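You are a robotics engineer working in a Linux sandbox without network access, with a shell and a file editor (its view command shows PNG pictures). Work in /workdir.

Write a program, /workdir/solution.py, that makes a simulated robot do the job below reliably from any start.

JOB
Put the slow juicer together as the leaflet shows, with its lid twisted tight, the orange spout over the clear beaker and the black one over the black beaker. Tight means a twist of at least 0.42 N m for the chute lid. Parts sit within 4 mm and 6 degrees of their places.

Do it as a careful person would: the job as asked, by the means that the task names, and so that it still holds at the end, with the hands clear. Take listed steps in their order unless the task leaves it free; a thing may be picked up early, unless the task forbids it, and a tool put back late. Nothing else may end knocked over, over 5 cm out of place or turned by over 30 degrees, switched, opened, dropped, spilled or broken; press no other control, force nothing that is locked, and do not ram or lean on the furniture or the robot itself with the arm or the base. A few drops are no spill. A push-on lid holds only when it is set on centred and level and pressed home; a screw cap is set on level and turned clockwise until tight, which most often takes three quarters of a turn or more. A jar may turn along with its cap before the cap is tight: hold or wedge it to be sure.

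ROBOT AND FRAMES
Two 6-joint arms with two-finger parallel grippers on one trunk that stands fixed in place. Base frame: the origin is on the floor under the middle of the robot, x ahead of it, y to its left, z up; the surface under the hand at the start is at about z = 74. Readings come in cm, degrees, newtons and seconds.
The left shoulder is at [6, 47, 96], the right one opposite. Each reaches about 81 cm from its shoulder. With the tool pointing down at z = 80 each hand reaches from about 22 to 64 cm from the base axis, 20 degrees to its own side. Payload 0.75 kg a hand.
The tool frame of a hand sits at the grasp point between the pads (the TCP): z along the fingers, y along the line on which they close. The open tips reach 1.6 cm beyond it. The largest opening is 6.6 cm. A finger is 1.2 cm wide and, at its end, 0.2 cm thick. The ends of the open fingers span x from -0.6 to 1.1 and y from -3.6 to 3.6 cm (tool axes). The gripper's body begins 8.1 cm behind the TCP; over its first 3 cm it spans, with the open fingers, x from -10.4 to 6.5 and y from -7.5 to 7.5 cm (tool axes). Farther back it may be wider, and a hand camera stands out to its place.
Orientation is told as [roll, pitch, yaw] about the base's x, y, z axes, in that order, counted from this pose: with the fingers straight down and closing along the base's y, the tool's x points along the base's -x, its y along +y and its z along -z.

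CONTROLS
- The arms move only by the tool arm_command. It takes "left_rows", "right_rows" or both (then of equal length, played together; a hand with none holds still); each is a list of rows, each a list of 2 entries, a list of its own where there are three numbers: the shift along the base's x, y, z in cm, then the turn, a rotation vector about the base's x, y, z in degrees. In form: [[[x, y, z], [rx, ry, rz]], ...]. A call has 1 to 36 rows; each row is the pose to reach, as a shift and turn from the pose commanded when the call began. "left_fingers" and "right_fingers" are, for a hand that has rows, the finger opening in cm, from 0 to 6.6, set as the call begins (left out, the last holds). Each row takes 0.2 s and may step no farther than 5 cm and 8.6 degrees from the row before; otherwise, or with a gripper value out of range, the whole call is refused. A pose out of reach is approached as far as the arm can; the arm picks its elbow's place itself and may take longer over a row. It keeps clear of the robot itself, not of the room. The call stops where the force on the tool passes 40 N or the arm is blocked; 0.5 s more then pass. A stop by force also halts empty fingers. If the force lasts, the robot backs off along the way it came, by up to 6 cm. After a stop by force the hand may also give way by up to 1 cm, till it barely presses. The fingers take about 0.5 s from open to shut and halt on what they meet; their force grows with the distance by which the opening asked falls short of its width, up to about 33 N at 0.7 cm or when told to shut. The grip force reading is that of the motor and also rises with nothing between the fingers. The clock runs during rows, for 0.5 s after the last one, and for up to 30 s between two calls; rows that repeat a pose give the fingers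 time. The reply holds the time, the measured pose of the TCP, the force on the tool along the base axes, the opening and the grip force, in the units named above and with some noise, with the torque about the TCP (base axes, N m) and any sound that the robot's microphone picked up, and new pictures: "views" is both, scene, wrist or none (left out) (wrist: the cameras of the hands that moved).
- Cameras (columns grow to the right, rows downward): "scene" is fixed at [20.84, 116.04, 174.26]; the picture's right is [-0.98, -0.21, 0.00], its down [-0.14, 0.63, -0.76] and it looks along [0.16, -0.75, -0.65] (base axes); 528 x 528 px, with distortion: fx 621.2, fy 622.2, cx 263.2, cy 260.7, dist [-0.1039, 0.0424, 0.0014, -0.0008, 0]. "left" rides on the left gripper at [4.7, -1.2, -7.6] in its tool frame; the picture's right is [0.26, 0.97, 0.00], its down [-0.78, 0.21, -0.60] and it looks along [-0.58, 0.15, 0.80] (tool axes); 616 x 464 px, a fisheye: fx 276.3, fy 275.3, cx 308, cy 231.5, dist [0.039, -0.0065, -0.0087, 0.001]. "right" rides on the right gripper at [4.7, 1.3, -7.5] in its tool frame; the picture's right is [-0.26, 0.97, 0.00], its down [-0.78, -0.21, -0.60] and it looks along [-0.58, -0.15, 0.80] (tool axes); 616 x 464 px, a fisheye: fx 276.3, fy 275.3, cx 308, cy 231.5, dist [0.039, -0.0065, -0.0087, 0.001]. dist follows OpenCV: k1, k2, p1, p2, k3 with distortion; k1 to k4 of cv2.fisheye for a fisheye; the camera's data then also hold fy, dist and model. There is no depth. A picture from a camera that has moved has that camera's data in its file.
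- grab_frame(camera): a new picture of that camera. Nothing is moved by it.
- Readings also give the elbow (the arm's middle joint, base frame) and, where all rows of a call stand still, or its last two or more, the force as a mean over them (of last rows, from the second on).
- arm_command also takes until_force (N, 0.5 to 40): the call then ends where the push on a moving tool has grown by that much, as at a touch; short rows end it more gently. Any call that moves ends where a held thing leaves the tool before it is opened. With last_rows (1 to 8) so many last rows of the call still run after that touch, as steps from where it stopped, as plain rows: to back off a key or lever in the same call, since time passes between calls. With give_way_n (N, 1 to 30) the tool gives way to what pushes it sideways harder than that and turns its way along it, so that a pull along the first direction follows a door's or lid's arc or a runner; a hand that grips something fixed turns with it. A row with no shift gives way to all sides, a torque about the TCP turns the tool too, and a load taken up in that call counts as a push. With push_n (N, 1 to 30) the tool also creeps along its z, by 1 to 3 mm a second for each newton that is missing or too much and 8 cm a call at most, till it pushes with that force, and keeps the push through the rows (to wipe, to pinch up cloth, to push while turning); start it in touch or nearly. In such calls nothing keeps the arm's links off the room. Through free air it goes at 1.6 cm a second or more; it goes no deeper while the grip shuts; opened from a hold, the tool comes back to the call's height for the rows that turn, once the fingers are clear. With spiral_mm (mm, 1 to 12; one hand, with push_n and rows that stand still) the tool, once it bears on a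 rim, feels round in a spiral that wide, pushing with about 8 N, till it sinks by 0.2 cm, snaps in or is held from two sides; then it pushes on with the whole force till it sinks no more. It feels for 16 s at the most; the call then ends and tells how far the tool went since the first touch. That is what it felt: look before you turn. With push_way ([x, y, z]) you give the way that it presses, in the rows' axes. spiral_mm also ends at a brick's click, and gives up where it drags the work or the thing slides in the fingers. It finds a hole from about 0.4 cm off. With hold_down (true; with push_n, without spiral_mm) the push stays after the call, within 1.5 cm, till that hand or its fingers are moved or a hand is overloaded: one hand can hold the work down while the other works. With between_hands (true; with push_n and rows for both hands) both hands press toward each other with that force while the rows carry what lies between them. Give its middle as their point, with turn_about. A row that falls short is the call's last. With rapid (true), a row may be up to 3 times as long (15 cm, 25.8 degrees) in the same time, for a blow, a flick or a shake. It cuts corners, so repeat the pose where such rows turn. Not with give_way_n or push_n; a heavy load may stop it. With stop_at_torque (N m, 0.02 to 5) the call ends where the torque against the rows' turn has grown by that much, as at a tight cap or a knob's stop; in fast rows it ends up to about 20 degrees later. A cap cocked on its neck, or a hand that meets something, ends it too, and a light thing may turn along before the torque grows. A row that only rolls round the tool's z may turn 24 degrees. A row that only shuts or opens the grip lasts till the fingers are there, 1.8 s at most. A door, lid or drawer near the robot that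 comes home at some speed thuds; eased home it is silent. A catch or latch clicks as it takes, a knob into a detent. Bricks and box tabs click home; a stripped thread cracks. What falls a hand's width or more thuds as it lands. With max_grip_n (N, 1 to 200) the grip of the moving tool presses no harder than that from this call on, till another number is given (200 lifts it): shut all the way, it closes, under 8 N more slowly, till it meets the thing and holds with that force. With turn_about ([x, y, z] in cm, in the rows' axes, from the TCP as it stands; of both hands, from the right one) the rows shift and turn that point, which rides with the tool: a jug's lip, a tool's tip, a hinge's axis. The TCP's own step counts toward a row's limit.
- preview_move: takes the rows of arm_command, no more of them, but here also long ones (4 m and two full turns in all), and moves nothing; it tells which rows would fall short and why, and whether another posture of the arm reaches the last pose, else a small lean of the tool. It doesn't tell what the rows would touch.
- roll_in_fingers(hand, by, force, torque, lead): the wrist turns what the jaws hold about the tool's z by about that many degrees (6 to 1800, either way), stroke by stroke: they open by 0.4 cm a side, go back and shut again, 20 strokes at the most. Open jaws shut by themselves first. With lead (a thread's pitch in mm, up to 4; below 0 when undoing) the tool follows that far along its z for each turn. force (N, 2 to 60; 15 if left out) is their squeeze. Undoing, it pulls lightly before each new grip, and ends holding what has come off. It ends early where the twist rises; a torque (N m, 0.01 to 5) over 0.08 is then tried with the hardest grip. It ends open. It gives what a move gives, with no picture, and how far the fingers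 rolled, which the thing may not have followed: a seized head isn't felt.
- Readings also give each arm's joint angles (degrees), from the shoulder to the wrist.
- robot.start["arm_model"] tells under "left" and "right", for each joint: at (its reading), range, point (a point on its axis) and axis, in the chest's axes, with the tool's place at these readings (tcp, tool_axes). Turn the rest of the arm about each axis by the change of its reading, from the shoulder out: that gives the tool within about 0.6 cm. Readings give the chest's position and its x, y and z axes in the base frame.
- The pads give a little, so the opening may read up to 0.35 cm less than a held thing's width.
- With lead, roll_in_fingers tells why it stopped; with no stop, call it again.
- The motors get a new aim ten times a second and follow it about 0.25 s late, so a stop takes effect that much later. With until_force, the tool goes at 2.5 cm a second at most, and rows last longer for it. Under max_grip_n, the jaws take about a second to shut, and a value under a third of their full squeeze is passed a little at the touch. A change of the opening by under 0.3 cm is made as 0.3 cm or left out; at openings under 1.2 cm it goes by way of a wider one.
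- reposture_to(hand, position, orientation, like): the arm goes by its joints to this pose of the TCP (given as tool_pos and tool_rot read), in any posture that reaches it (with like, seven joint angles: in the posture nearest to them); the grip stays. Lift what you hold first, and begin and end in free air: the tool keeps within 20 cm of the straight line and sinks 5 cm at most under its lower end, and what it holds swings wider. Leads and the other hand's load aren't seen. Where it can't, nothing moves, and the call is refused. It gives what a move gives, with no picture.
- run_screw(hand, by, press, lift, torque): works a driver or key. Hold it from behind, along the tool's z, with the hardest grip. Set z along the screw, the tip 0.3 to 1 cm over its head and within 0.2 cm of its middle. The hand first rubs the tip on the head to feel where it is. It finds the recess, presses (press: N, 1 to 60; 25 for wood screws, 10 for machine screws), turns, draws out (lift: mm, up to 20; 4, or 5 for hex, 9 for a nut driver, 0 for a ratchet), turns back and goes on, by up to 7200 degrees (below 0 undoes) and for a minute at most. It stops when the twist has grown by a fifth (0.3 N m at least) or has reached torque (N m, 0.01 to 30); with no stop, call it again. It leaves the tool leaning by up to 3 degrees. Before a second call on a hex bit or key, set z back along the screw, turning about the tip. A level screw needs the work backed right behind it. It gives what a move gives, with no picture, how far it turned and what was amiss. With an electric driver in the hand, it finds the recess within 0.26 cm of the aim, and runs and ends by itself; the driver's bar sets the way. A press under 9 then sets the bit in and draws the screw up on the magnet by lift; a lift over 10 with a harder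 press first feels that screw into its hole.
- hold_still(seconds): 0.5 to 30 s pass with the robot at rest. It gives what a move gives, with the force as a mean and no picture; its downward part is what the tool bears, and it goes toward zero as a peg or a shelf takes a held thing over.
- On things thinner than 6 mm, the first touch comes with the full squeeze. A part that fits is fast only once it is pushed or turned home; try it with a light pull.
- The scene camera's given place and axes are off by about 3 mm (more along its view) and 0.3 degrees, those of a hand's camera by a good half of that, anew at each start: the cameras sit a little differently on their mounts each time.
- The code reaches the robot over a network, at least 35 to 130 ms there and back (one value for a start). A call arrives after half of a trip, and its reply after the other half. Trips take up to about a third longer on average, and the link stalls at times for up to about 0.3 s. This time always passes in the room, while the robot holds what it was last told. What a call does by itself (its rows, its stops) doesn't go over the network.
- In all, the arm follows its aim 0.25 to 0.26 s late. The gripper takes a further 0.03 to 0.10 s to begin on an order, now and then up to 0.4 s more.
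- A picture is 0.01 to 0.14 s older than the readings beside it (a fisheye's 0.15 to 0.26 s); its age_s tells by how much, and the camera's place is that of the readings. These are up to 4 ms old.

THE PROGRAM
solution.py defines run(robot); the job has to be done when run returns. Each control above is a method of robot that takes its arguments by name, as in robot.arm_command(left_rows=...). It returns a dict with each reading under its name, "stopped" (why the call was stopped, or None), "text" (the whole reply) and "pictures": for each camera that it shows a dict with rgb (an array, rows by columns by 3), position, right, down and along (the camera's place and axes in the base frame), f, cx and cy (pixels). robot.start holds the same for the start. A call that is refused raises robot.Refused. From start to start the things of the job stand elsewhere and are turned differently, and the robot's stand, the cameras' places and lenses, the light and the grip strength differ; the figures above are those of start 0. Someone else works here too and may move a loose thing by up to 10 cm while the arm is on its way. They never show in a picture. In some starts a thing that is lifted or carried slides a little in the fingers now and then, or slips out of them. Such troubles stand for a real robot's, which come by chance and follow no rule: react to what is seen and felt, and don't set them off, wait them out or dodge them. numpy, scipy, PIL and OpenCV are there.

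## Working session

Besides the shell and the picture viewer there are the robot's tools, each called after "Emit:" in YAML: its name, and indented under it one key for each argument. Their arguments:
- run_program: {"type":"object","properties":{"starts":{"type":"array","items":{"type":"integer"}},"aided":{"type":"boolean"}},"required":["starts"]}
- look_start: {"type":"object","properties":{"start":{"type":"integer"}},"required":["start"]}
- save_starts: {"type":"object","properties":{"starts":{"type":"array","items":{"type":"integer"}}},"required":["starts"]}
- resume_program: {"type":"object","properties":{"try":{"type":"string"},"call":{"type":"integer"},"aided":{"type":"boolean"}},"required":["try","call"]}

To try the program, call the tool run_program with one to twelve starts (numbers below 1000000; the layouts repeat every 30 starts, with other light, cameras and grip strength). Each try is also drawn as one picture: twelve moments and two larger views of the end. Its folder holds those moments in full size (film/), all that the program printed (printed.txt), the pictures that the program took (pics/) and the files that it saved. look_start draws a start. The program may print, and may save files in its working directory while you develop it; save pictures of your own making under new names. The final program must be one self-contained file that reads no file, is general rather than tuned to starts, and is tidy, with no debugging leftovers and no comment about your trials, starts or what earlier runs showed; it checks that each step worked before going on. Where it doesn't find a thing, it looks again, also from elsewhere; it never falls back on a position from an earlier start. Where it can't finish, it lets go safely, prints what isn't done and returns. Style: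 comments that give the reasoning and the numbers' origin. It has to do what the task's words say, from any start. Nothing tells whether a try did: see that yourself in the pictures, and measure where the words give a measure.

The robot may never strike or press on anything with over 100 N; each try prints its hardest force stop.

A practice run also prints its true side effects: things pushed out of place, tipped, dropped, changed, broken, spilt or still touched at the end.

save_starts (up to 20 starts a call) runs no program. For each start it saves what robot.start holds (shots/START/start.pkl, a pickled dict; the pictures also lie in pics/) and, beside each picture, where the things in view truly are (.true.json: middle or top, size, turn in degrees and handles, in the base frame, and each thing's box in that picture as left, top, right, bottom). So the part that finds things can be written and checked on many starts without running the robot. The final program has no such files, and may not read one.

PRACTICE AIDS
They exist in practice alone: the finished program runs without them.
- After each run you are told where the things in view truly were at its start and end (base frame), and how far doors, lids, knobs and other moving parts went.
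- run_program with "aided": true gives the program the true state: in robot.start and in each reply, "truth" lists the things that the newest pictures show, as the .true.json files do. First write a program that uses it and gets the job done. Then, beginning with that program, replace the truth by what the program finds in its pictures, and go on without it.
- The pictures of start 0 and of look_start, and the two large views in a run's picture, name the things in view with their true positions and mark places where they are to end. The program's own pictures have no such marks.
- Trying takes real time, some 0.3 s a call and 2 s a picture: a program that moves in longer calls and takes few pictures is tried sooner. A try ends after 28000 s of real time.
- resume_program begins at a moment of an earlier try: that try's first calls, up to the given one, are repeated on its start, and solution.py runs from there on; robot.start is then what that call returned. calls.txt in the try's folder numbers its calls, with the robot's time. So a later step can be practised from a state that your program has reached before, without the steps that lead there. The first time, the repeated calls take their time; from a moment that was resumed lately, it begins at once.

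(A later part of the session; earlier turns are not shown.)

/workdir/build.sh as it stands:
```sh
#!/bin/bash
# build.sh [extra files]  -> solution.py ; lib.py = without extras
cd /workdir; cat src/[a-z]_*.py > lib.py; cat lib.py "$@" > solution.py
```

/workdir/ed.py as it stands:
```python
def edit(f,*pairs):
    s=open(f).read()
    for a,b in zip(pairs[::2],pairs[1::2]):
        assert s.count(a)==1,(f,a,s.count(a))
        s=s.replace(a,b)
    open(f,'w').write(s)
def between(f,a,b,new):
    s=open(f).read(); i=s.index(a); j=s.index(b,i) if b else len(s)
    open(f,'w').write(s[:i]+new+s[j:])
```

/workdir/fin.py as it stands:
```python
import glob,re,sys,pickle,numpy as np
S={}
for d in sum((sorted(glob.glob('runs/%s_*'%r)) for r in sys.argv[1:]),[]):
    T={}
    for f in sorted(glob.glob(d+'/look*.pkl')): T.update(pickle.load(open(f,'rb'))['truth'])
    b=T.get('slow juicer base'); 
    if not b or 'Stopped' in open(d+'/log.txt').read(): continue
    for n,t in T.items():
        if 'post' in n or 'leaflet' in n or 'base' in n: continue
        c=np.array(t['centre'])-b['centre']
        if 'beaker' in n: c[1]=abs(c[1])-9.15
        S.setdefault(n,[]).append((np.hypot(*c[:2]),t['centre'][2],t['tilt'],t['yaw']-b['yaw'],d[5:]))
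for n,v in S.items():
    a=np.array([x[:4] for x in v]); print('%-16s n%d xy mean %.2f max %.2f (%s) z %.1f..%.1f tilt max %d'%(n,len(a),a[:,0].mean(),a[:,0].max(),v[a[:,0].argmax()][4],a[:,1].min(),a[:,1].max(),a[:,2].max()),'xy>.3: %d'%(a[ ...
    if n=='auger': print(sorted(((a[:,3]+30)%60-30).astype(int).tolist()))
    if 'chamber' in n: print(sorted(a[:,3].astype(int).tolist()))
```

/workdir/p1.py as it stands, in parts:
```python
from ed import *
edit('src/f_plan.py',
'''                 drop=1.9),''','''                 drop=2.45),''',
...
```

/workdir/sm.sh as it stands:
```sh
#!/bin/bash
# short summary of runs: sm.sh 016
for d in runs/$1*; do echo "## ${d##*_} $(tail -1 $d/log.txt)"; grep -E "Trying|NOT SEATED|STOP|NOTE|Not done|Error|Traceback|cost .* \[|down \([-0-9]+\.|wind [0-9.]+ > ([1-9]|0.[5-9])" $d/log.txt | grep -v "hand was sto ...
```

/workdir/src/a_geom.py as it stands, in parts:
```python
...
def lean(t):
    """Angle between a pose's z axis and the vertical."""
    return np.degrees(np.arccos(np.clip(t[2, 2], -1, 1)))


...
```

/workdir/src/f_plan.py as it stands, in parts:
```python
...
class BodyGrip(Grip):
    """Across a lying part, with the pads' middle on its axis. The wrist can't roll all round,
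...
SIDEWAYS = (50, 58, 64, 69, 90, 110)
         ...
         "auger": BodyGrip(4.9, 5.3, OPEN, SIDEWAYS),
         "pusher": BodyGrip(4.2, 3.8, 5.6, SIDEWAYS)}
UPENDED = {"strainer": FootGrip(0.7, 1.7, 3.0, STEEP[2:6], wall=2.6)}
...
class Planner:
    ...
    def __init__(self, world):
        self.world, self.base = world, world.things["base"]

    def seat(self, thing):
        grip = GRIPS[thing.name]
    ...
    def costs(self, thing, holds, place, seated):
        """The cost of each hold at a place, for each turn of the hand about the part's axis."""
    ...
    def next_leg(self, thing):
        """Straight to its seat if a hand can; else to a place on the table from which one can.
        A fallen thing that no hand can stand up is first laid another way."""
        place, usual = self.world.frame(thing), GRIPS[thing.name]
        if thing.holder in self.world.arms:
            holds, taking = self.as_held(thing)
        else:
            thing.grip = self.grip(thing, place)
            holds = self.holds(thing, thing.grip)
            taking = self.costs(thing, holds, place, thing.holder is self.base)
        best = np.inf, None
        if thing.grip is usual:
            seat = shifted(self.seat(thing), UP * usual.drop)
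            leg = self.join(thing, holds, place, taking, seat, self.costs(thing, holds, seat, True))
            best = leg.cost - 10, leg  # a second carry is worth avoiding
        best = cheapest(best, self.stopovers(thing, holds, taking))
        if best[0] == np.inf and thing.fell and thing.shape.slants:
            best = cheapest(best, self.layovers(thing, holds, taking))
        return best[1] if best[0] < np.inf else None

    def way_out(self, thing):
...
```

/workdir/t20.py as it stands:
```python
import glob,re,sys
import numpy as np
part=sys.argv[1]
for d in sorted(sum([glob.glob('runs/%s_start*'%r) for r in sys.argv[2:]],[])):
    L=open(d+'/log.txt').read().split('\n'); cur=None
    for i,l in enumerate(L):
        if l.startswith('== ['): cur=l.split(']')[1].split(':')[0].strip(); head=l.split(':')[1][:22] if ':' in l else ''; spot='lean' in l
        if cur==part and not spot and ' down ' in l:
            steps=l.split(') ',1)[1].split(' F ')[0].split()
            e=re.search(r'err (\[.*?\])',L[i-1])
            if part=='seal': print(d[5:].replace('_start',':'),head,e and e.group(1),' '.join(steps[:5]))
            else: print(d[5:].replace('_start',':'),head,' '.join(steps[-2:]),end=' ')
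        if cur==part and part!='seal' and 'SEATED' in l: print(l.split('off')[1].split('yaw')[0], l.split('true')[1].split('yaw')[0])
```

```bash
cd /workdir; cat > p3.py <<'EOF'
from ed import *
edit('src/f_plan.py',
'''BodyGrip(4.2, 3.8, 5.6, SIDEWAYS)''','''BodyGrip(4.7, 3.8, 5.6, SIDEWAYS)''',
'''        self.world, self.base = world, world.things["base"]
''','''        self.world, self.base = world, world.things["base"]
        self.tried = collections.Counter()  # how often each arm and tilt was chosen for a thing
''',
'''        A fallen thing that no hand can stand up is first laid another way."""
''','''        A fallen thing that no hand can stand up is first laid another way. A hold costs more
        each time that it is chosen, so that what fails again and again is tried differently."""
''',
'''            taking = self.costs(thing, holds, place, thing.holder is self.base)
        best = np.inf, None
''','''            taking = self.costs(thing, holds, place, thing.holder is self.base)
            taking += [[self.tried[thing, arm, round(lean(hold))] ** 2] for arm, _, hold in holds]
        best = np.inf, None
''',
'''        return best[1] if best[0] < np.inf else None
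''','''        if best[0] == np.inf:
            return None
        self.tried[thing, best[1].arm, round(lean(best[1].hold))] += 1
        return best[1]
''')
EOF
python p3.py; head -20 src/a_geom.py; grep -n "class Thing" -A14 src/e_world.py; cat src/drop_hook.txt src/stand_hook.txt | head -60
```

```text
"""Puts the slow juicer together as its leaflet shows.

Units are cm, degrees and newtons; poses are 4 x 4 matrices in the base frame.
"""
import contextlib
import itertools

import cv2
import numpy as np
from scipy.ndimage import distance_transform_edt, maximum_filter
from scipy.spatial.transform import Rotation


# ---------------------------------------------------------------- geometry

UP = np.array([0.0, 0.0, 1.0])
TOOL_DOWN = np.diag([-1.0, 1.0, -1.0])  # the tool's axes at roll = pitch = yaw = 0


def turn(vector):
22:class Thing:
23-    """A part. Its pose is kept relative to its holder: an arm, the base, or None (the room)."""
24-
25-    def __init__(self, name, slot):
26-        self.name, self.shape, self.slot = name, SHAPES[name], slot
27-        self.holder = self.local = self.grip = None
28-        self.trust = 0  # the quality of its last fits
29-        self.fell = False  # it has slipped from a hand, and need not be upright
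30-
31-
32-class World:
33-    """A Kalman filter over the parts' poses and the arms' errors.
34-
35-    The hands truly lie degrees away from where they are read, nearly as if each joint had a
36-    fixed offset. Every fitted part tells of these offsets, and of its camera's mounting.

# injected mishaps: the first carry of these parts ends with the part tipped out of the hand
DROP={'strainer','auger','pusher'}
_set_down=Job.set_down
def set_down(self,thing,leg):
    if thing.name not in DROP: return _set_down(self,thing,leg)
    DROP.discard(thing.name); hand=self.active; dice=np.random.default_rng(int(abs(hand.arm.q[0])*1000))
    way=unit((self.world.frame(self.base)[:3,3]-hand.tool[:3,3])*[1,1,0]) @ about_z(dice.uniform(-70,70))
    tip=turn(toward(dice.uniform(0,360))*(0 if thing.name=='strainer' else 28))
    for k in (1,-1,0):
        try:
            t=hand.tool; hand.straight(pose(t[:3,3]+(9 if thing.name=='strainer' else 3)*UP,(tip if k==1 else tip.T if k else np.eye(3))@t[:3,:3]),pace=3); break
        except Trouble: pass
    hand.arm.follow(hand.line(shifted(hand.tool,4*way),1.5),fingers=min(hand.arm.width+1.6,6.6))
    self.world.forget(thing); print('INJECTED DROP',thing.name); raise Trouble('dropped')
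Job.set_down=set_down

class Done(Exception): pass
_nl=Planner.next_leg
def nl(self,thing):
    if thing.fell and thing.holder is None and lean(self.world.frame(thing))<30: raise Done()
    return _nl(self,thing)
Planner.next_leg=nl
_seat=Planner.seat
Planner.seat=lambda self,thing: self.world.frame(self.base)@GRIPS[thing.name].seat
def assemble(self):
    views=[self.look_out(arm,*l) for arm in self.hands for l in LOOKOUTS]; self.find(self.base); self.world.place_leaflet(views)
    for name in ('auger','pusher','juice beaker'):
        DROP.add(name)
        try: self.fit(self.things[name])
        except Done: t=self.active.arm.robot.truth[TN[name]]; print('UPRIGHT',name,t['centre'],t['tilt'])
        except Trouble as e: print('FAILED',name,e); self.recover()
Job.assemble=assemble
_find=Job.find; COUNT={}
def find(self,thing):
    COUNT[thing.name]=COUNT.get(thing.name,0)+1
    if COUNT[thing.name]>4: raise Trouble('give up')
    _find(self,thing)
Job.find=find
Job.on_seat=lambda s,t: False
```

```bash
cd /workdir; sed -i 's/^import contextlib/import collections\nimport contextlib/' src/a_geom.py; sed -i "s|^CASES=.*|CASES=[('039_start127/state452','pusher'),('039_start127/state425','pusher')]|" src/look_hook.txt; ./build.sh src/dbg.py src/look_hook.txt; awk 'length>100' lib.py
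```

```text
(no output)
```

Emit:
resume_program:
  try: "039_start127"
  call: 425
  aided: true

```text
start 127: the program ran to its end; ended at 732 s after 101 calls; force stops 0; side effects: none; picture: runs/040_start127/film.png
truly, at the start (base frame, cm): juice beaker middle [30.8, -30.8, 77.3], turned 161.0 degrees; pulp beaker middle [61.0, 41.6, 77.3], turned -108.0 degrees; shaft seal middle [33.4, 30.8, 74.5], turned -47.0 degrees; juicing chamber middle [55.8, 24.4, 77.7], turned -122.0 degrees; wiper cage middle [48.8, -28.9, 77.2], turned -138.0 degrees; strainer cone middle [68.0, -13.1, 77.4], turned -104.0 degrees; auger middle [41.3, -50.4, 77.8], turned 129.0 degrees; feed funnel middle [32.5, 11.7, 75.7], turned -118.0 degrees; food pusher middle [34.0, -12.4, 77.9], turned 130.0 degrees; chute lid middle [46.4, 46.9, 77.3], turned -138.0 degrees; slow juicer base middle [48.0, -2.0, 80.7], turned -90.0 degrees
truly, at the end (base frame, cm): juice beaker middle [48.1, -11.1, 78.5], turned 91.0 degrees; pulp beaker middle [48.1, 7.1, 78.5], turned 134.0 degrees; shaft seal middle [48.0, -2.1, 84.0], turned -175.0 degrees; juicing chamber middle [48.0, -2.2, 87.2], turned -90.0 degrees; wiper cage middle [48.0, -2.2, 87.1], turned 176.0 degrees; strainer cone middle [48.0, -2.2, 87.3], turned -129.0 degrees; auger middle [48.0, -2.1, 88.3], turned 91.0 degrees; feed funnel middle [48.0, -2.2, 97.3], turned -79.0 degrees; food pusher middle [48.0, -2.1, 96.4], turned -113.0 degrees; chute lid middle [48.0, -2.2, 93.5], turned -25.0 degrees; slow juicer base middle [48.0, -2.0, 80.7], turned -90.0 degrees
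== [425] pusher: right tilt 110 az 70>-66 cost 11.2 [28.30 -3.10] lean 85
== [453] pusher: right tilt 50 az 122>130 cost 4.1 [31.00 -5.80] lean 0
== [481] pusher: right tilt 38 az -30>50 cost 1.8
   SEATED pusher off [-0.08  0.00  0.05] lean 0.1 yaw -84.4 | true [48.0, -2.1, 96.4] tilt 0 yaw -113.0
```

```bash
cd /workdir; ./build.sh src/dbg.py; cp -r src old/src_041
```

```text
(no output)
```

Emit:
run_program:
  starts: [138,139,140,141,142,143,144,145,146,147,148,149]
  aided: true

```text
start 138: the program ran to its end; ended at 653 s after 517 calls; force stops 0; side effects: none; picture: runs/041_start138/film.png
truly, at the start (base frame, cm): juice beaker middle [53.2, -20.7, 77.3], turned -169.0 degrees; pulp beaker middle [68.8, 54.0, 77.3], turned -110.0 degrees; shaft seal middle [39.9, 44.6, 74.5], turned -62.0 degrees; juicing chamber middle [63.1, 38.6, 77.7], turned 160.0 degrees; wiper cage middle [44.0, -2.0, 77.2], turned 74.0 degrees; strainer cone middle [70.0, -18.7, 77.4], turned 78.0 degrees; auger middle [59.4, -11.8, 77.8], turned -117.0 degrees; feed funnel middle [44.7, 34.7, 75.7], turned 150.0 degrees; food pusher middle [43.8, 22.8, 77.9], turned 159.0 degrees; chute lid middle [51.7, 57.8, 77.3], turned 160.0 degrees; slow juicer base middle [58.0, 13.0, 80.7], turned -90.0 degrees
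truly, at the end (base frame, cm): juice beaker middle [58.1, 3.9, 78.5], turned 151.0 degrees; pulp beaker middle [58.1, 22.1, 78.5], turned 160.0 degrees; juicing chamber middle [58.1, 12.8, 87.2], turned -90.0 degrees; feed funnel middle [58.1, 12.8, 97.3], turned -171.0 degrees; food pusher middle [58.2, 12.8, 96.4], turned -99.0 degrees; chute lid middle [58.1, 12.8, 93.5], turned -67.0 degrees
END calls 517 t 653

start 139: the program ran to its end; ended at 600 s after 462 calls; force stops 0; side effects: none; picture: runs/041_start139/film.png
truly, at the start (base frame, cm): juice beaker middle [38.2, -16.7, 77.3], turned -140.0 degrees; pulp beaker middle [26.4, 28.5, 77.3], turned -1.0 degrees; shaft seal middle [31.1, 48.6, 74.5], turned 122.0 degrees; juicing chamber middle [40.7, 30.5, 77.7], turned -110.0 degrees; wiper cage middle [58.9, -7.9, 77.2], turned -79.0 degrees; strainer cone middle [47.1, -33.6, 77.4], turned -141.0 degrees; auger middle [28.0, -12.1, 77.8], turned -160.0 degrees; feed funnel middle [27.8, 0.1, 75.7], turned -135.0 degrees; food pusher middle [29.8, -43.0, 77.9], turned -77.0 degrees; chute lid middle [47.5, 52.6, 77.3], turned -149.0 degrees; slow juicer base middle [43.0, 3.0, 80.7], turned -90.0 degrees; juicer leaflet middle [69.2, 24.7, 87.3], turned -83.0 degrees
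truly, at the end (base frame, cm): juice beaker middle [43.1, -6.1, 78.5], turned -11.0 degrees; pulp beaker middle [43.0, 12.1, 78.5], turned 78.0 degrees; juicing chamber middle [43.0, 3.2, 87.2], turned -92.0 degrees; feed funnel middle [43.0, 3.2, 97.3], turned 127.0 degrees; food pusher middle [43.2, 3.2, 96.4], turned 82.0 degrees; chute lid middle [43.0, 3.2, 93.5], turned -31.0 degrees
END calls 462 t 600

start 140: the program ran to its end; ended at 606 s after 457 calls; force stops 0; side effects: none; picture: runs/041_start140/film.png
truly, at the start (base frame, cm): juice beaker middle [29.8, -30.7, 77.3], turned 159.0 degrees; pulp beaker middle [45.3, 61.3, 77.3], turned -126.0 degrees; shaft seal middle [56.2, 44.3, 74.5], turned 53.0 degrees; juicing chamber middle [45.5, 43.3, 77.7], turned -103.0 degrees; wiper cage middle [27.8, 15.4, 77.2], turned -67.0 degrees; strainer cone middle [49.8, -23.8, 77.4], turned -37.0 degrees; auger middle [56.1, 11.1, 77.8], turned 96.0 degrees; feed funnel middle [27.8, 39.6, 75.7], turned 55.0 degrees; food pusher middle [53.1, -4.4, 77.9], turned -125.0 degrees; chute lid middle [27.9, 56.9, 77.3], turned -152.0 degrees; slow juicer base middle [43.0, 18.0, 80.7], turned -90.0 degrees
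truly, at the end (base frame, cm): juice beaker middle [42.9, 8.8, 78.5], turned 68.0 degrees; pulp beaker middle [43.0, 27.1, 78.5], turned 24.0 degrees; juicing chamber middle [43.1, 18.0, 87.2], turned -91.0 degrees; feed funnel middle [43.1, 18.0, 97.3], turned 103.0 degrees; food pusher middle [43.0, 18.0, 96.4], turned -135.0 degrees; chute lid middle [43.1, 18.0, 93.5], turned -82.0 degrees; long post middle [48.0, -75.5, 81.7], turned -90.0 degrees; long post middle [48.0, -80.5, 81.7], turned -90.0 degrees
END calls 457 t 606

start 141: the program ran to its end; ended at 613 s after 498 calls; force stops 0; side effects: none; picture: runs/041_start141/film.png
truly, at the start (base frame, cm): juice beaker middle [36.3, -26.2, 77.3], turned -145.0 degrees; pulp beaker middle [54.4, 34.3, 77.3], turned -57.0 degrees; shaft seal middle [36.4, 10.9, 74.5], turned -68.0 degrees; juicing chamber middle [53.2, 19.9, 77.7], turned -177.0 degrees; wiper cage middle [57.6, -38.8, 77.2], turned -6.0 degrees; strainer cone middle [67.6, -7.2, 77.4], turned 173.0 degrees; auger middle [45.6, -34.9, 77.8], turned 176.0 degrees; feed funnel middle [38.2, -14.1, 75.7], turned 6.0 degrees; food pusher middle [39.5, -0.7, 77.9], turned -16.0 degrees; chute lid middle [36.5, 46.5, 77.3], turned -116.0 degrees
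truly, at the end (base frame, cm): juice beaker middle [53.1, -11.1, 78.5], turned 2.0 degrees; pulp beaker middle [52.9, 7.2, 78.5], turned 173.0 degrees; juicing chamber middle [53.2, -2.0, 87.2], turned -92.0 degrees; feed funnel middle [53.2, -2.0, 97.3], turned -13.0 degrees; food pusher middle [53.3, -2.1, 96.4], turned 33.0 degrees; chute lid middle [53.2, -2.0, 93.5], turned -127.0 degrees
END calls 498 t 613

start 142: the program ran to its end; ended at 648 s after 494 calls; force stops 0; side effects: none; picture: runs/041_start142/film.png
truly, at the start (base frame, cm): juice beaker middle [30.0, -24.3, 77.3], turned -96.0 degrees; pulp beaker middle [43.6, 58.9, 77.3], turned -114.0 degrees; shaft seal middle [50.7, 44.1, 74.5], turned 162.0 degrees; juicing chamber middle [38.8, 39.8, 77.7], turned -100.0 degrees; wiper cage middle [56.3, 0.3, 77.2], turned -83.0 degrees; strainer cone middle [53.2, -19.5, 77.4], turned -76.0 degrees; auger middle [25.6, 1.0, 77.8], turned -48.0 degrees; feed funnel middle [24.8, 35.1, 75.7], turned -15.0 degrees; food pusher middle [33.9, -10.8, 77.9], turned 142.0 degrees; chute lid middle [27.4, 62.7, 77.3], turned -171.0 degrees; slow juicer base middle [38.0, 13.0, 80.7], turned -90.0 degrees; juicer leaflet middle [66.5, 35.2, 87.3], turned -97.0 degrees
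truly, at the end (base frame, cm): juice beaker middle [38.0, 3.9, 78.5], turned -163.0 degrees; pulp beaker middle [38.1, 22.2, 78.5], turned 24.0 degrees; juicing chamber middle [38.1, 12.9, 87.2], turned -92.0 degrees; feed funnel middle [38.0, 13.0, 97.3], turned 38.0 degrees; food pusher middle [38.0, 13.0, 96.4], turned 133.0 degrees; chute lid middle [38.1, 12.9, 93.5], turned -112.0 degrees; long post middle [43.0, -80.5, 81.7], turned -90.0 degrees
END calls 494 t 648

start 143: the program ran to its end; ended at 580 s after 446 calls; force stops 0; side effects: none; picture: runs/041_start143/film.png
truly, at the start (base frame, cm): juice beaker middle [42.0, -40.6, 77.3], turned 82.0 degrees; pulp beaker middle [46.5, 49.4, 77.3], turned -147.0 degrees; shaft seal middle [56.6, 32.5, 74.5], turned 130.0 degrees; juicing chamber middle [46.9, 34.4, 77.7], turned -90.0 degrees; wiper cage middle [50.8, -23.1, 77.2], turned -47.0 degrees; strainer cone middle [28.4, -24.4, 77.4], turned 99.0 degrees; auger middle [38.2, -14.3, 77.8], turned 35.0 degrees; feed funnel middle [23.9, 12.2, 75.7], turned 42.0 degrees; food pusher middle [30.0, -3.0, 77.9], turned -14.0 degrees; chute lid middle [27.5, 37.0, 77.3], turned -72.0 degrees; slow juicer base middle [43.0, 8.0, 80.7], turned -90.0 degrees
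truly, at the end (base frame, cm): juice beaker middle [43.0, -1.1, 78.5], turned 51.0 degrees; pulp beaker middle [43.1, 17.1, 78.5], turned 22.0 degrees; juicing chamber middle [43.1, 8.1, 87.2], turned -91.0 degrees; feed funnel middle [43.2, 8.1, 97.3], turned -178.0 degrees; food pusher middle [43.2, 8.0, 96.4], turned -4.0 degrees; chute lid middle [43.1, 8.1, 93.5], turned 57.0 degrees
END calls 446 t 580

start 144: the program ran to its end; ended at 636 s after 492 calls; force stops 0; side effects: none; picture: runs/041_start144/film.png
truly, at the start (base frame, cm): juice beaker middle [29.1, -24.7, 77.3], turned -91.0 degrees; pulp beaker middle [62.7, 16.0, 77.3], turned 29.0 degrees; shaft seal middle [33.8, 17.6, 74.5], turned -64.0 degrees; juicing chamber middle [39.9, 29.1, 77.7], turned 173.0 degrees; wiper cage middle [63.2, -12.1, 77.2], turned -136.0 degrees; strainer cone middle [41.1, -23.2, 77.4], turned -117.0 degrees; auger middle [44.7, -38.3, 77.8], turned -138.0 degrees; feed funnel middle [55.2, 46.2, 75.7], turned -131.0 degrees; food pusher middle [36.6, 9.0, 77.9], turned 77.0 degrees; chute lid middle [38.2, 50.7, 77.3], turned -111.0 degrees; slow juicer base middle [48.0, 3.0, 80.7], turned -90.0 degrees
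truly, at the end (base frame, cm): juice beaker middle [48.0, -6.1, 78.5], turned 58.0 degrees; pulp beaker middle [48.0, 12.1, 78.5], turned -41.0 degrees; juicing chamber middle [48.2, 2.9, 87.2], turned -91.0 degrees; feed funnel middle [48.1, 2.9, 97.3], turned -147.0 degrees; food pusher middle [48.1, 2.8, 96.4], turned -2.0 degrees; chute lid middle [48.2, 2.9, 93.5], turned -134.0 degrees
END calls 492 t 636

start 145: the program ran to its end; ended at 732 s after 563 calls; force stops 0; side effects: none; picture: runs/041_start145/film.png
truly, at the start (base frame, cm): juice beaker middle [48.2, -13.9, 77.3], turned 41.0 degrees; pulp beaker middle [43.1, 35.7, 77.3], turned -126.0 degrees; shaft seal middle [62.6, 30.1, 74.5], turned -46.0 degrees; juicing chamber middle [38.4, 56.6, 77.7], turned -91.0 degrees; wiper cage middle [30.0, -17.9, 77.2], turned -75.0 degrees; strainer cone middle [67.2, -17.1, 77.4], turned 13.0 degrees; auger middle [37.7, -36.5, 77.8], turned -19.0 degrees; feed funnel middle [37.4, 7.0, 75.7], turned 32.0 degrees; food pusher middle [58.6, -28.3, 77.9], turned 71.0 degrees; chute lid middle [57.1, 54.9, 77.3], turned -160.0 degrees; slow juicer base middle [53.0, 8.0, 80.7], turned -90.0 degrees
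truly, at the end (base frame, cm): juice beaker middle [53.0, -1.1, 78.5], turned 152.0 degrees; pulp beaker middle [53.1, 17.1, 78.5], turned -86.0 degrees; juicing chamber middle [52.9, 7.9, 87.2], turned -92.0 degrees; feed funnel middle [52.9, 8.0, 97.3], turned 159.0 degrees; food pusher middle [52.8, 7.9, 96.4], turned 39.0 degrees; chute lid middle [52.9, 7.9, 93.5], turned 138.0 degrees
END calls 563 t 732

start 146: the program ran to its end; ended at 629 s after 470 calls; force stops 0; side effects: none; picture: runs/041_start146/film.png
truly, at the start (base frame, cm): juice beaker middle [26.3, -15.0, 77.3], turned 39.0 degrees; pulp beaker middle [52.7, 55.7, 77.3], turned -73.0 degrees; shaft seal middle [28.6, 6.9, 74.5], turned -30.0 degrees; juicing chamber middle [48.7, 39.1, 77.7], turned -108.0 degrees; wiper cage middle [59.1, -26.0, 77.2], turned 27.0 degrees; strainer cone middle [28.5, -29.6, 77.4], turned 93.0 degrees; auger middle [35.2, -7.6, 77.8], turned -80.0 degrees; feed funnel middle [27.5, 30.6, 75.7], turned 9.0 degrees; food pusher middle [40.5, -34.9, 77.9], turned 2.0 degrees; chute lid middle [31.4, 59.7, 77.3], turned -86.0 degrees; slow juicer base middle [43.0, 13.0, 80.7], turned -90.0 degrees
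truly, at the end (base frame, cm): juice beaker middle [42.9, 3.8, 78.5], turned -41.0 degrees; pulp beaker middle [43.1, 22.2, 78.5], turned -103.0 degrees; juicing chamber middle [43.0, 12.9, 87.2], turned -90.0 degrees; feed funnel middle [43.1, 13.0, 97.3], turned 46.0 degrees; food pusher middle [43.1, 13.0, 96.4], turned 151.0 degrees; chute lid middle [43.0, 12.9, 93.5], turned -114.0 degrees; long post middle [48.0, -80.5, 81.7], turned -90.0 degrees
END calls 470 t 629

start 147: the program ran to its end; ended at 653 s after 528 calls; force stops 0; side effects: none; picture: runs/041_start147/film.png
truly, at the start (base frame, cm): juice beaker middle [37.0, -14.6, 77.3], turned 164.0 degrees; pulp beaker middle [39.3, 20.5, 77.3], turned -122.0 degrees; shaft seal middle [38.5, 29.5, 74.5], turned -42.0 degrees; juicing chamber middle [63.0, 23.2, 77.7], turned 79.0 degrees; wiper cage middle [69.7, -24.4, 77.2], turned 87.0 degrees; strainer cone middle [66.8, -39.2, 77.4], turned -151.0 degrees; auger middle [41.1, -34.2, 77.8], turned -122.0 degrees; feed funnel middle [36.1, 4.1, 75.7], turned 32.0 degrees; food pusher middle [51.1, -28.4, 77.9], turned -27.0 degrees; chute lid middle [58.8, 44.1, 77.3], turned -134.0 degrees; slow juicer base middle [53.0, -2.0, 80.7], turned -90.0 degrees
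truly, at the end (base frame, cm): juice beaker middle [53.1, -11.2, 78.5], turned 113.0 degrees; pulp beaker middle [53.0, 7.2, 78.5], turned 118.0 degrees; juicing chamber middle [53.0, -2.1, 87.2], turned -93.0 degrees; feed funnel middle [53.1, -2.1, 97.3], turned 148.0 degrees; food pusher middle [53.2, -2.1, 96.4], turned -97.0 degrees; chute lid middle [53.0, -2.1, 93.5], turned 4.0 degrees
END calls 528 t 652

start 148: the program ran to its end; ended at 560 s after 439 calls; force stops 0; side effects: none; picture: runs/041_start148/film.png
truly, at the start (base frame, cm): juice beaker middle [30.4, -6.1, 77.3], turned -6.0 degrees; pulp beaker middle [31.0, 7.9, 77.3], turned 23.0 degrees; shaft seal middle [32.8, 37.6, 74.5], turned 91.0 degrees; juicing chamber middle [57.4, 23.1, 77.7], turned -62.0 degrees; wiper cage middle [46.9, -28.3, 77.2], turned 15.0 degrees; strainer cone middle [41.3, -44.4, 77.4], turned 89.0 degrees; auger middle [71.5, -31.2, 77.8], turned -23.0 degrees; feed funnel middle [37.0, 27.4, 75.7], turned 118.0 degrees; food pusher middle [28.6, -28.7, 77.9], turned 146.0 degrees; chute lid middle [55.4, 44.3, 77.3], turned 5.0 degrees; slow juicer base middle [48.0, -2.0, 80.7], turned -90.0 degrees
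truly, at the end (base frame, cm): juice beaker middle [48.0, -11.1, 78.5], turned -66.0 degrees; pulp beaker middle [48.1, 7.1, 78.5], turned 84.0 degrees; juicing chamber middle [48.1, -2.1, 87.2], turned -91.0 degrees; feed funnel middle [48.1, -2.0, 97.3], turned 172.0 degrees; food pusher middle [48.2, -2.0, 96.4], turned 36.0 degrees; chute lid middle [48.1, -2.1, 93.5], turned -44.0 degrees
END calls 439 t 560

start 149: the program ran to its end; ended at 686 s after 525 calls; force stops 0; side effects: none; picture: runs/041_start149/film.png
truly, at the start (base frame, cm): juice beaker middle [31.8, -26.7, 77.3], turned 179.0 degrees; pulp beaker middle [56.4, 50.1, 77.3], turned 145.0 degrees; shaft seal middle [40.0, 25.5, 74.5], turned 41.0 degrees; juicing chamber middle [54.3, 28.4, 77.7], turned -72.0 degrees; wiper cage middle [45.8, -21.6, 77.2], turned 177.0 degrees; strainer cone middle [42.4, -39.9, 77.4], turned -73.0 degrees; auger middle [61.2, -16.3, 77.8], turned -150.0 degrees; feed funnel middle [34.6, 7.8, 75.7], turned -9.0 degrees; food pusher middle [34.3, -8.6, 77.9], turned -91.0 degrees; chute lid middle [33.0, 49.3, 77.3], turned -63.0 degrees; slow juicer base middle [48.0, 3.0, 80.7], turned -90.0 degrees
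truly, at the end (base frame, cm): juice beaker middle [48.1, -6.1, 78.5], turned 111.0 degrees; pulp beaker middle [48.1, 12.1, 78.5], turned -4.0 degrees; juicing chamber middle [48.1, 2.9, 87.2], turned -92.0 degrees; feed funnel middle [48.1, 3.0, 97.3], turned 104.0 degrees; food pusher middle [48.2, 2.9, 96.4], turned -120.0 degrees; chute lid middle [48.1, 2.9, 93.5], turned 45.0 degrees
END calls 525 t 686
```

```bash
cd /workdir; export OMP_NUM_THREADS=1; ./sm.sh 041 130 8; python fin.py 041; python t20.py strainer 039 041 | sed -E 's/ +/ /g' | cut -c1-150; python t20.py cage 039 041 | sed -E 's/ +/ /g' | cut -c1-150
```

```text
## start138 END calls 517 t 653
   [196] down (0.22, 0.11) 7.2(1,-1,1|-4) 7.1(-1,2,-3|1) 7.0(-1,2,-8|4) F [-1.80  1.30  4.10]
   [212] down (-0.22, -0.11) 7.4(-0,1,-0|2) 7.1(0,0,-3|1) 6.4(-0,-1,-1|1) 5.9(0,-0,-1|1) 5.2(-0,-0,0|1) 4.8(-0,-0,-2|2) 4.4(-1,0,-
== [222] strainer: right tilt 45 az 40>130 cost 3.6 [41.80  0.20] lean 0
== [288] auger: right tilt 30 az 59>110 cost 0.9 [40.60  0.20] lean 0
0.48 0.65 0.69 0.70 0.69 0.69 1.12 
## start139 END calls 462 t 600
Trying again: the auger is not where it was
0.57 0.65 0.59 0.64 0.66 0.79 0.75 
## start140 END calls 457 t 606
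== [196] strainer: right tilt 20 az 79>119 cost 1.0 [26.20  0.20] lean 0
0.62 0.64 0.62 0.61 0.60 0.79 0.97 
## start141 END calls 498 t 613
   [141] down (0.22, 0.11) 6.2(-2,1,-4|1) 5.2(0,-0,1|1) 5.3(-1,0,-5|3) F [ 1.80 -3.30  3.20]
   [154] down (-0.22, -0.11) 5.5(1,0,-3|0) 4.8(0,1,-1|0) 4.1(-0,0,0|-0) 3.8(-0,0,-2|0) 3.7(-0,1,-7|2) F [ 13.10 -11.50   1.90]
   [170] down (-0.11, 0.22) 4.3(-1,2,-3|2) 3.6(0,1,-2|4) 3.0(-0,0,-2|3) 2.9(-1,1,-6|6) 2.3(-2,3,-6|10) 1.8(-2,3,-6|10) 0.3(-1,0,3|
0.65 0.65 0.64 0.71 0.54 0.86 0.92 
## start142 END calls 494 t 648
Trying again: the juice beaker is not where it was
0.66 0.40 0.36 0.57 0.67 0.63 0.88 
## start143 END calls 446 t 580
Trying again: the seal is not where it was
0.56 0.62 0.59 0.63 0.63 0.61 1.08 
## start144 END calls 492 t 636
  [326] STOPPED stopped in row 5 (left hand): the held thing left the tool
Trying again: the left hand did not get there: stopped in row 5 (left hand): the held thing left the tool
0.57 0.63 0.67 0.64 0.65 0.68 1.16 
## start145 END calls 563 t 732
  [172] STOPPED stopped in row 1 (left hand): the held thing left the tool
Trying again: the left hand did not get there: stopped in row 1 (left hand): the held thing left the tool
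== [285] auger: right tilt 20 az -80>10 cost 1.7 [36.40 -6.40] lean 0
  [372] STOPPED stopped in row 5 (left hand): the held thing left the tool
Trying again: the left hand did not get there: stopped in row 5 (left hand): the held thing left the tool
== [483] pusher: right tilt 20 az 9>40 cost 0.9 [35.20  0.20] lean 0
0.50 0.62 0.62 0.67 0.69 0.63 0.63 
## start146 END calls 470 t 629
  [262] STOPPED stopped in row 4 (left hand): the held thing left the tool
Trying again: the left hand did not get there: stopped in row 4 (left hand): the held thing left the tool
0.59 0.60 0.61 0.63 0.59 0.76 0.84 
## start147 END calls 528 t 652
   [146] down (0.22, 0.11) 4.3(0,-0,-4|-3) 3.8(2,0,-4|-3) 3.6(1,1,-8|4) F [-0.80  0.60  4.50]
   [157] down (-0.22, -0.11) 4.0(-0,0,-1|4) 3.7(-2,1,-4|3) 3.7(-2,1,-9|6) F [-6.20  8.10  6.30]
   [172] down (-0.11, 0.22) 4.2(2,-1,-1|-4) 3.9(1,1,-4|3) 3.4(-0,1,-4|5) 2.8(-0,1,-4|5) 2.1(-0,1,-2|5) 1.5(-0,1,-2|4) 0.6(-0,1,1|5
== [177] chamber: left tilt 20 az 60>-19 cost 1.1 [64.60 24.80] lean 0
0.54 0.63 0.69 0.69 0.65 0.68 1.01 
## start148 END calls 439 t 560
0.57 0.67 0.70 0.68 0.63 0.62 0.64 
## start149 END calls 525 t 686
Trying again: the seal has swung in the fingers
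Trying again: the auger is not where it was
0.61 0.30 0.42 0.60 0.63 0.80 0.98 
juice beaker     n12 xy mean 0.09 max 0.11 (041_start138) z 78.5..78.5 tilt max 0 xy>.3: 0
pulp beaker      n12 xy mean 0.09 max 0.11 (041_start148) z 78.5..78.5 tilt max 0 xy>.3: 0
shaft seal       n12 xy mean 0.08 max 0.10 (041_start140) z 84.0..84.0 tilt max 0 xy>.3: 0
juicing chamber  n12 xy mean 0.15 max 0.22 (041_start144) z 87.2..87.2 tilt max 0 xy>.3: 0
[-3, -2, -2, -2, -2, -2, -1, -1, -1, -1, 0, 0]
wiper cage       n12 xy mean 0.15 max 0.30 (041_start141) z 87.1..87.1 tilt max 0 xy>.3: 0
strainer cone    n12 xy mean 0.14 max 0.22 (041_start144) z 87.3..87.3 tilt max 0 xy>.3: 0
auger            n12 xy mean 0.04 max 0.10 (041_start142) z 88.3..88.3 tilt max 0 xy>.3: 0
[-3, -3, -1, -1, -1, 0, 0, 1, 1, 1, 2, 3]
feed funnel      n12 xy mean 0.14 max 0.22 (041_start143) z 97.3..97.3 tilt max 0 xy>.3: 0
food pusher      n12 xy mean 0.19 max 0.32 (041_start141) z 96.4..96.4 tilt max 0 xy>.3: 1
chute lid        n12 xy mean 0.15 max 0.22 (041_start144) z 93.5..93.5 tilt max 0 xy>.3: 0
039:126 right tilt 51 az 80>6 1.1(1,0,1|1) 1.1(1,0,0|2) [ 0.09 0.00 -0.01] lean 0.2 [52.9, 8.0, 87.3] tilt 0 
039:127 right tilt 45 az 39>9 1.2(-0,0,2|2) 0.8(-0,-0,4|3) [-0.09 -0.03 -0.02] lean 0.5 [48.0, -1.8, 87.3] tilt 0 
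039:128 right tilt 45 az -50> 0.8(-0,3,3|-2) 0.9(-0,0,3|1) [ 0.10 0.04 -0.02] lean 0.1 [48.0, 8.0, 87.3] tilt 0 
039:129 right tilt 20 az 89>6 1.4(0,1,-2|1) 1.1(1,1,0|-0) [0.06 0.12 0.07] lean 0.1 [43.2, -2.1, 87.3] tilt 0 
039:130 right tilt 38 az -49> 1.4(0,-1,-0|0) 1.0(1,1,1|-2) [ 0.01 0.01 -0.03] lean 0.0 [37.9, 13.0, 87.3] tilt 0 
039:131 right tilt 45 az -20> 1.6(1,0,-4|-2) 1.6(1,-2,-5|-2) [ 0.10 0.07 -0.03] lean 0.1 [43.1, 12.8, 87.3] tilt 0 
039:132 right tilt 20 az -49> 1.5(0,-1,-2|-1) 1.2(0,1,-1|-1) [0.07 0.08 0.01] lean 0.4 [48.0, -7.0, 87.3] tilt 0 
039:133 right tilt 38 az 140> 1.6(1,-1,-1|2) 1.3(-0,-0,-1|3) [ 0.03 0.14 -0.01] lean 0.2 [48.2, 2.9, 87.3] tilt 0 
039:134 right tilt 30 az -39> 1.1(-1,0,1|2) 1.0(1,-1,2|0) [-0.06 0.00 -0.01] lean 0.1 [47.9, -1.9, 87.3] tilt 0 
039:135 right tilt 38 az 100> 1.4(0,-1,-0|1) 1.4(0,-1,-2|2) [0.22 0.11 0.01] lean 0.5 [43.1, 7.8, 87.3] tilt 0 
039:136 right tilt 51 az 110> 1.5(-1,0,-2|4) 1.1(1,-1,0|1) [ 0.09 0.03 -0.01] lean 0.1 [52.9, 8.0, 87.3] tilt 0 
039:137 right tilt 20 az 79>5 1.6(-0,-0,-3|1) 1.4(1,-0,-3|2) [ 0.11 0.03 -0.02] lean 0.3 [43.0, -2.1, 87.3] tilt 0 
041:138 left tilt 30 az -6>-1 1.7(-2,1,-1|3) 1.3(0,-0,-1|2) [ 0.05 0.01 -0.01] lean 0.1 [58.0, 13.0, 87.3] tilt 0 
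041:139 right tilt 30 az -69> 1.3(-0,-0,-1|-0) 1.3(-1,-0,-2|-1) [ 0.03 -0.23 -0.00] lean 0.3 [43.0, 3.1, 87.3] tilt 0 
041:140 left tilt 20 az -111> 1.1(0,-2,1|3) 1.0(2,-1,1|2) [-0.01 0.05 0.05] lean 0.2 [43.1, 18.2, 87.3] tilt 0 
041:141 right tilt 45 az 30>7 1.7(-0,-0,-1|3) 1.3(-2,-0,-1|2) [0.05 0.11 0.00] lean 0.1 [53.2, -2.1, 87.3] tilt 0 
041:142 right tilt 38 az -29> 1.8(-0,1,-1|-0) 1.3(-0,1,-2|-0) [-0.02 -0.04 -0.01] lean 0.2 [37.8, 13.0, 87.3] tilt 0 
041:143 right tilt 38 az 149> 1.4(1,1,-1|-0) 1.2(1,1,-1|-0) [ 0.08 0.08 -0.03] lean 0.1 [43.1, 7.8, 87.3] tilt 0 
041:144 right tilt 30 az -49> 1.5(-1,0,-2|0) 1.5(-1,0,-3|1) [ 0.02 -0.03 -0.01] lean 0.0 [47.9, 3.0, 87.3] tilt 0 
041:145 right tilt 56 az -9>3 1.3(-0,0,-1|3) 1.1(-1,0,0|3) [ 0.06 0.02 -0.03] lean 0.3 [52.9, 7.8, 87.3] tilt 0 
041:146 right tilt 45 az -79> 1.6(-1,-1,-4|0) 1.4(3,-2,-2|-1) [ 0.00 -0.01 -0.02] lean 0.2 [43.0, 13.1, 87.3] tilt 0 
041:147 right tilt 38 az 40>5 1.4(0,-1,-2|0) 1.1(1,1,1|-1) [ 0.05 0.09 -0.01] lean 0.2 [53.1, -2.1, 87.3] tilt 0 
041:148 right tilt 30 az 110> 1.5(-1,1,-0|-1) 1.4(1,-1,-2|-0) [0.59 0.07 0.47] lean 2.4 [48.1, -2.0, 87.3] tilt 0 
041:149 right tilt 30 az 119> 1.0(1,0,3|-2) 1.0(1,2,1|-3) [ 0.01 0.11 -0.02] lean 0.1 [48.1, 2.9, 87.3] tilt 0 
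039:126 right tilt 51 az 119> 1.9(-0,-0,5|6) 1.9(-1,-0,3|4) [-0.04 0.08 0.00] lean 0.2 [53.2, 8.1, 87.1] tilt 0 
039:127 right tilt 30 az 99>6 1.8(-0,1,5|3) 1.8(2,-1,4|-2) [ 0.01 -0.01 -0.01] lean 0.6 [48.0, -2.1, 87.1] tilt 0 
039:128 right tilt 45 az 80>5 1.9(1,1,3|0) 1.9(2,1,3|-0) [-0.03 0.12 0.00] lean 0.5 [48.1, 8.0, 87.1] tilt 0 
039:129 right tilt 20 az 30>6 2.4(-0,-1,-2|2) 2.3(-0,-1,-1|4) [-0.12 0.04 0.00] lean 0.5 [43.2, -1.8, 87.1] tilt 0 
039:130 right tilt 38 az 0>50 2.9(1,-1,-2|0) 2.6(0,-1,-4|1) [-0.11 0.08 -0.01] lean 0.5 [37.9, 13.1, 87.1] tilt 0 
039:131 left tilt 20 az -149> 2.2(0,-0,1|2) 2.2(0,-0,0|2) [ 0.09 0.02 -0.01] lean 0.9 [43.0, 12.8, 87.1] tilt 0 
039:132 right tilt 20 az 20>3 2.3(0,-0,-0|0) 2.3(1,-0,-1|1) [ 0.07 0.06 -0.02] lean 0.6 [48.1, -7.0, 87.1] tilt 0 
039:133 right tilt 30 az 20>3 3.0(-0,-1,-3|2) 2.2(-1,-1,0|2) [-0.03 -0.01 -0.01] lean 0.6 [48.0, 2.9, 87.1] tilt 0 
039:134 right tilt 30 az -59> 2.4(-0,-0,1|2) 2.4(-0,0,-2|3) [-0.02 0.15 -0.00] lean 0.8 [48.2, -2.0, 87.1] tilt 0 
039:135 right tilt 38 az 50>6 2.8(0,0,-0|3) 2.2(1,0,-0|0) [ 0.01 0.07 -0.02] lean 0.5 [43.1, 7.8, 87.1] tilt 0 
039:136 right tilt 51 az 139> 2.5(0,-1,-1|1) 2.3(0,-1,-1|3) [-0.03 0.02 -0.01] lean 0.2 [53.2, 8.0, 87.1] tilt 0 
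039:137 right tilt 20 az 40>5 2.1(1,1,2|2) 2.1(1,1,1|1) [ 0.03 0.10 -0.02] lean 0.7 [43.2, -2.1, 87.1] tilt 0 
041:138 left tilt 30 az -29>- 6.9(-1,1,-7|1) 6.9(-2,3,-12|5) 041:138 left tilt 30 az -29>- 7.0(-1,2,-5|3) 6.9(-3,2,-10|5) 041:138 left tilt 30 az -29>
041:139 right tilt 30 az 30>5 2.6(1,-0,-0|-0) 2.5(1,-0,-3|-2) [ 0.01 -0.01 -0.03] lean 0.4 [43.0, 2.8, 87.1] tilt 0 
041:140 left tilt 20 az 29>-3 2.3(-0,0,-0|2) 2.2(-0,-0,-0|3) [ 0.02 0.03 -0.02] lean 0.7 [43.0, 17.8, 87.1] tilt 0 
041:141 right tilt 30 az -60> 2.5(-0,-1,-1|3) 2.0(-1,1,2|3) [-0.05 -0.02 -0.02] lean 0.6 [53.0, -1.9, 87.1] tilt 0 
041:142 right tilt 38 az 60>8 2.4(0,-1,-1|-1) 2.2(0,-0,-0|0) [-0.03 0.05 -0.02] lean 0.6 [38.2, 13.1, 87.1] tilt 0 
041:143 right tilt 38 az 100> 2.5(0,-0,-0|-1) 2.4(1,-1,-2|-1) [-0.07 -0.12 -0.02] lean 0.6 [42.8, 8.0, 87.1] tilt 0 
041:144 right tilt 30 az 10>2 2.7(-1,-1,-3|2) 2.4(-1,-1,-2|3) [-0.11 0.06 -0.00] lean 0.6 [48.2, 3.0, 87.1] tilt 0 
041:145 left tilt 45 az -49>- 2.4(0,-1,-1|-1) 2.3(1,-1,-1|-1) [-0.02 -0.04 -0.03] lean 0.7 [52.9, 8.0, 87.1] tilt 0 
041:146 right tilt 45 az -59> 2.3(-1,0,-0|2) 2.2(1,-0,-0|3) [-0.03 0.10 -0.02] lean 0.5 [43.1, 12.9, 87.1] tilt 0 
041:147 right tilt 38 az 10>5 2.4(0,-0,-1|1) 2.3(1,0,-1|-0) [-0.07 0.03 -0.01] lean 0.4 [53.1, -1.9, 87.1] tilt 0 
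041:148 right tilt 30 az 109> 2.5(0,-0,-1|0) 2.3(-0,0,-1|1) [-0.01 0.00 -0.01] lean 0.5 [48.0, -2.2, 87.1] tilt 0 
041:149 right tilt 30 az 119> 2.0(-0,0,2|2) 2.0(-0,0,2|1) [ 0.01 -0.02 -0.03] lean 0.5 [48.0, 2.8, 87.1] tilt 0 
```

```bash
cd /workdir; for s in 141 147 149; do echo "#### $s"; awk '/== .*seal/{f=1} /== .*chamber/{f=0} f' runs/041_start$s/log.txt | sed -E 's/look .*seal([0-9/]+).* \| rel/seal\1 rel/' | cut -c1-230 | grep -v "rel \[ *[-0-9.]* *[-0-9.]* *0.5"; done
```

```text
#### 141
== [97] seal: left tilt 30 az -150>-49 cost 1.9 
  [101] t151 seal94/98 rel [-16.58  12.97   0.49] lean 0.0 err [ 0.02  0.07 -0.06] truelean 0
  [104] t154 seal97/100 rel [-16.57  12.93   0.49] lean 0.0 err [ 0.03  0.03 -0.06] truelean 0
  [110] t162 seal96/94 rel [-16.63  12.84   3.34] lean 0.4 err [-0.03 -0.06 -0.11] truelean 0 w2.86
  [113] t170 seal96/92 rel [-1.89  2.19 17.14] lean 0.2 err [ 0.11 -0.01 -0.11] truelean 0 w2.86
  [116] t174 seal98/92 rel [-0.20 -0.04 15.94] lean 0.4 err [ 0.10 -0.04 -0.11] truelean 0 w2.86
   [122] down (0, 0) 4.5(-2,1,-5|4) F [ 0.40 -0.40  3.80]
  [124] t180 seal94/88 rel [ 0.26 -0.12 14.39] lean 0.2 err [ 0.06 -0.12 -0.16] truelean 0 w2.86
   [130] down (0, 0) 5.5(-2,2,-7|1) F [10.10 -8.90  1.20]
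  [132] t186 seal96/92 rel [ 0.16 -0.18 15.38] lean 1.5 err [ 0.06 -0.08 -0.07] truelean 2 w2.86
   [141] down (0.22, 0.11) 6.2(-2,1,-4|1) 5.2(0,-0,1|1) 5.3(-1,0,-5|3) F [ 1.80 -3.30  3.20]
  [143] t195 seal94/90 rel [ 0.34  0.08 15.24] lean 1.6 err [ 0.14 -0.02 -0.11] truelean 1 w2.86
   [154] down (-0.22, -0.11) 5.5(1,0,-3|0) 4.8(0,1,-1|0) 4.1(-0,0,0|-0) 3.8(-0,0,-2|0) 3.7(-0,1,-7|2) F [ 13.10 -11.50   1.90]
  [156] t205 seal94/90 rel [-0.16 -0.21 13.73] lean 1.6 err [ 0.04 -0.01 -0.12] truelean 2 w2.85
   [170] down (-0.11, 0.22) 4.3(-1,2,-3|2) 3.6(0,1,-2|4) 3.0(-0,0,-2|3) 2.9(-1,1,-6|6) 2.3(-2,3,-6|10) 1.8(-2,3,-6|10) 0.3(-1,0,3|4) 0.0(-0,0,1|4) -0.3(-0,-0,-2|8) -0.3(-1,1,-6|13) F [ 2.20 -3.00 13.40]
  [175] t221 seal90/92 rel [ 0.02  0.03 10.00] lean 0.0 err [ 0.02  0.03 -0.05] truelean 0
   SEATED seal off [-0.03  0.02 -0.00] lean 0.1 yaw -172.1 | true [53.0, -2.0, 84.0] tilt 0 yaw 24.0
#### 147
== [103] seal: left tilt 38 az 89>-29 cost 2.3 
  [117] t157 seal92/92 rel [-14.71  31.39   3.72] lean 1.3 err [-0.11 -0.11 -0.03] truelean 0 w2.83
  [120] t166 seal100/96 rel [-2.42  1.48 17.15] lean 0.8 err [-0.02 -0.02 -0.00] truelean 2 w2.83
  [123] t169 seal94/88 rel [ 0.17  0.05 15.58] lean 0.3 err [-0.03  0.05 -0.07] truelean 1 w2.83
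   [128] down (0, 0) 3.9(1,0,0|1) 3.7(-1,1,-3|2) 3.5(-1,2,-7|7) F [ 2.10 -2.80  6.70]
  [130] t175 seal76/78 rel [ 0.23 -0.16 13.46] lean 3.2 err [ 0.13 -0.06 -0.09] truelean 8 w2.93
   [139] down (0, 0) 4.6(0,-0,-4|-3) 3.9(2,0,-3|2) 3.6(0,1,-6|7) F [-7.90  8.10  7.40]
  [141] t184 seal84/86 rel [ 0.06 -0.11 13.54] lean 2.1 err [-0.04 -0.01 -0.01] truelean 5 w2.92
   [146] down (0.22, 0.11) 4.3(0,-0,-4|-3) 3.8(2,0,-4|-3) 3.6(1,1,-8|4) F [-0.80  0.60  4.50]
  [148] t189 seal86/82 rel [ 0.11 -0.02 13.58] lean 0.2 err [ 0.01 -0.02 -0.07] truelean 1 w2.92
   [157] down (-0.22, -0.11) 4.0(-0,0,-1|4) 3.7(-2,1,-4|3) 3.7(-2,1,-9|6) F [-6.20  8.10  6.30]
  [159] t198 seal90/88 rel [ 0.04 -0.20 13.65] lean 1.5 err [-0.06  0.00 -0.10] truelean 2 w2.92
   [172] down (-0.11, 0.22) 4.2(2,-1,-1|-4) 3.9(1,1,-4|3) 3.4(-0,1,-4|5) 2.8(-0,1,-4|5) 2.1(-0,1,-2|5) 1.5(-0,1,-2|4) 0.6(-0,1,1|5) 0.3(0,1,-1|6) -0.1(0,1,-3|8) -0.2(-0,1,-7|15) F [-7.00  6.60 14.70]
  [177] t213 seal94/89 rel [ 0.01  0.05 10.01] lean 0.1 err [ 0.01 -0.05 -0.04] truelean 0
   SEATED seal off [-0.05  0.02  0.00] lean 0.0 yaw -30.5 | true [53.0, -1.9, 84.0] tilt 0 yaw -165.0
#### 149
== [97] seal: left tilt 20 az 70>-30 cost 1.4 
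  [110] t164 seal88/82 rel [-8.03 22.67  3.49] lean 0.1 err [-0.03  0.07 -0.06] truelean 0 w2.89
  [113] t172 seal94/92 rel [-3.99 -1.10 17.01] lean 0.3 err [ 0.11  0.00 -0.14] truelean 0 w2.89
  [116] t176 seal96/86 rel [ 0.21  0.15 15.56] lean 0.2 err [ 0.11 -0.05 -0.09] truelean 0 w2.89
   [128] down (0, 0) 4.3(-1,-1,-1|-0) 3.8(-0,1,-1|2) 3.6(-1,2,-4|2) 2.8(-2,1,-2|8) 2.6(-2,1,-5|9) 2.5(-2,1,-10|10) F [ 0.40  0.10 10.00]
  [130] t188 seal92/88 rel [ 0.12 -0.05 12.75] lean 17.4 err [ 0.12 -0.05 -0.10] truelean 17 w3.00
Trying again: the seal has swung in the fingers
   [143] down (0, 0) 3.3(-0,0,0|3) 2.8(-1,-0,0|3) 2.4(-1,0,-2|3) 1.7(-0,0,-0|3) 0.9(2,-1,2|3) 0.6(2,-1,-0|3) 0.2(0,-0,-2|5) -0.1(1,1,-4|10) -0.1(1,1,-10|19) F [-5.70 12.20 19.00]
== [148] seal: left tilt 30 az -130>0 cost 1.7 
  [161] t234 seal100/96 rel [-19.56  -4.87   3.65] lean 0.2 err [-0.06 -0.07 -0.00] truelean 0 w2.81
  [164] t243 seal96/92 rel [-3.12 -2.90 16.85] lean 0.2 err [ 0.08  0.00 -0.10] truelean 0 w2.81
  [167] t247 seal96/94 rel [ 0.15  0.19 15.46] lean 0.4 err [ 0.05  0.09 -0.09] truelean 1 w2.81
   [171] down (0, 0) 4.2(0,2,-2|-0) 3.6(-1,1,-2|1) 3.6(-2,1,-7|5) F [-7.90 10.90  5.20]
  [173] t252 seal98/90 rel [ 0.25 -0.13 13.59] lean 0.9 err [ 0.15  0.07 -0.16] truelean 2 w2.81
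   [188] down (0, 0) 4.3(-0,0,-2|-2) 3.8(0,2,-2|-1) 3.2(1,-0,-2|3) 2.3(1,0,1|1) 1.8(0,-0,1|0) 1.5(0,0,-2|3) 0.7(-0,0,1|2) 0.3(-0,0,-1|1) 0.2(-0,1,-5|5) -0.1(-1,1,-8|10) F [-5.70  6.20  9.70]
  [193] t271 seal90/96 rel [ 0.04 -0.09 10.01] lean 0.0 err [ 0.04  0.01 -0.04] truelean 0
   SEATED seal off [0.09 0.04 0.01] lean 0.1 yaw -140.8 | true [48.0, 2.9, 84.0] tilt 0 yaw -54.0
```

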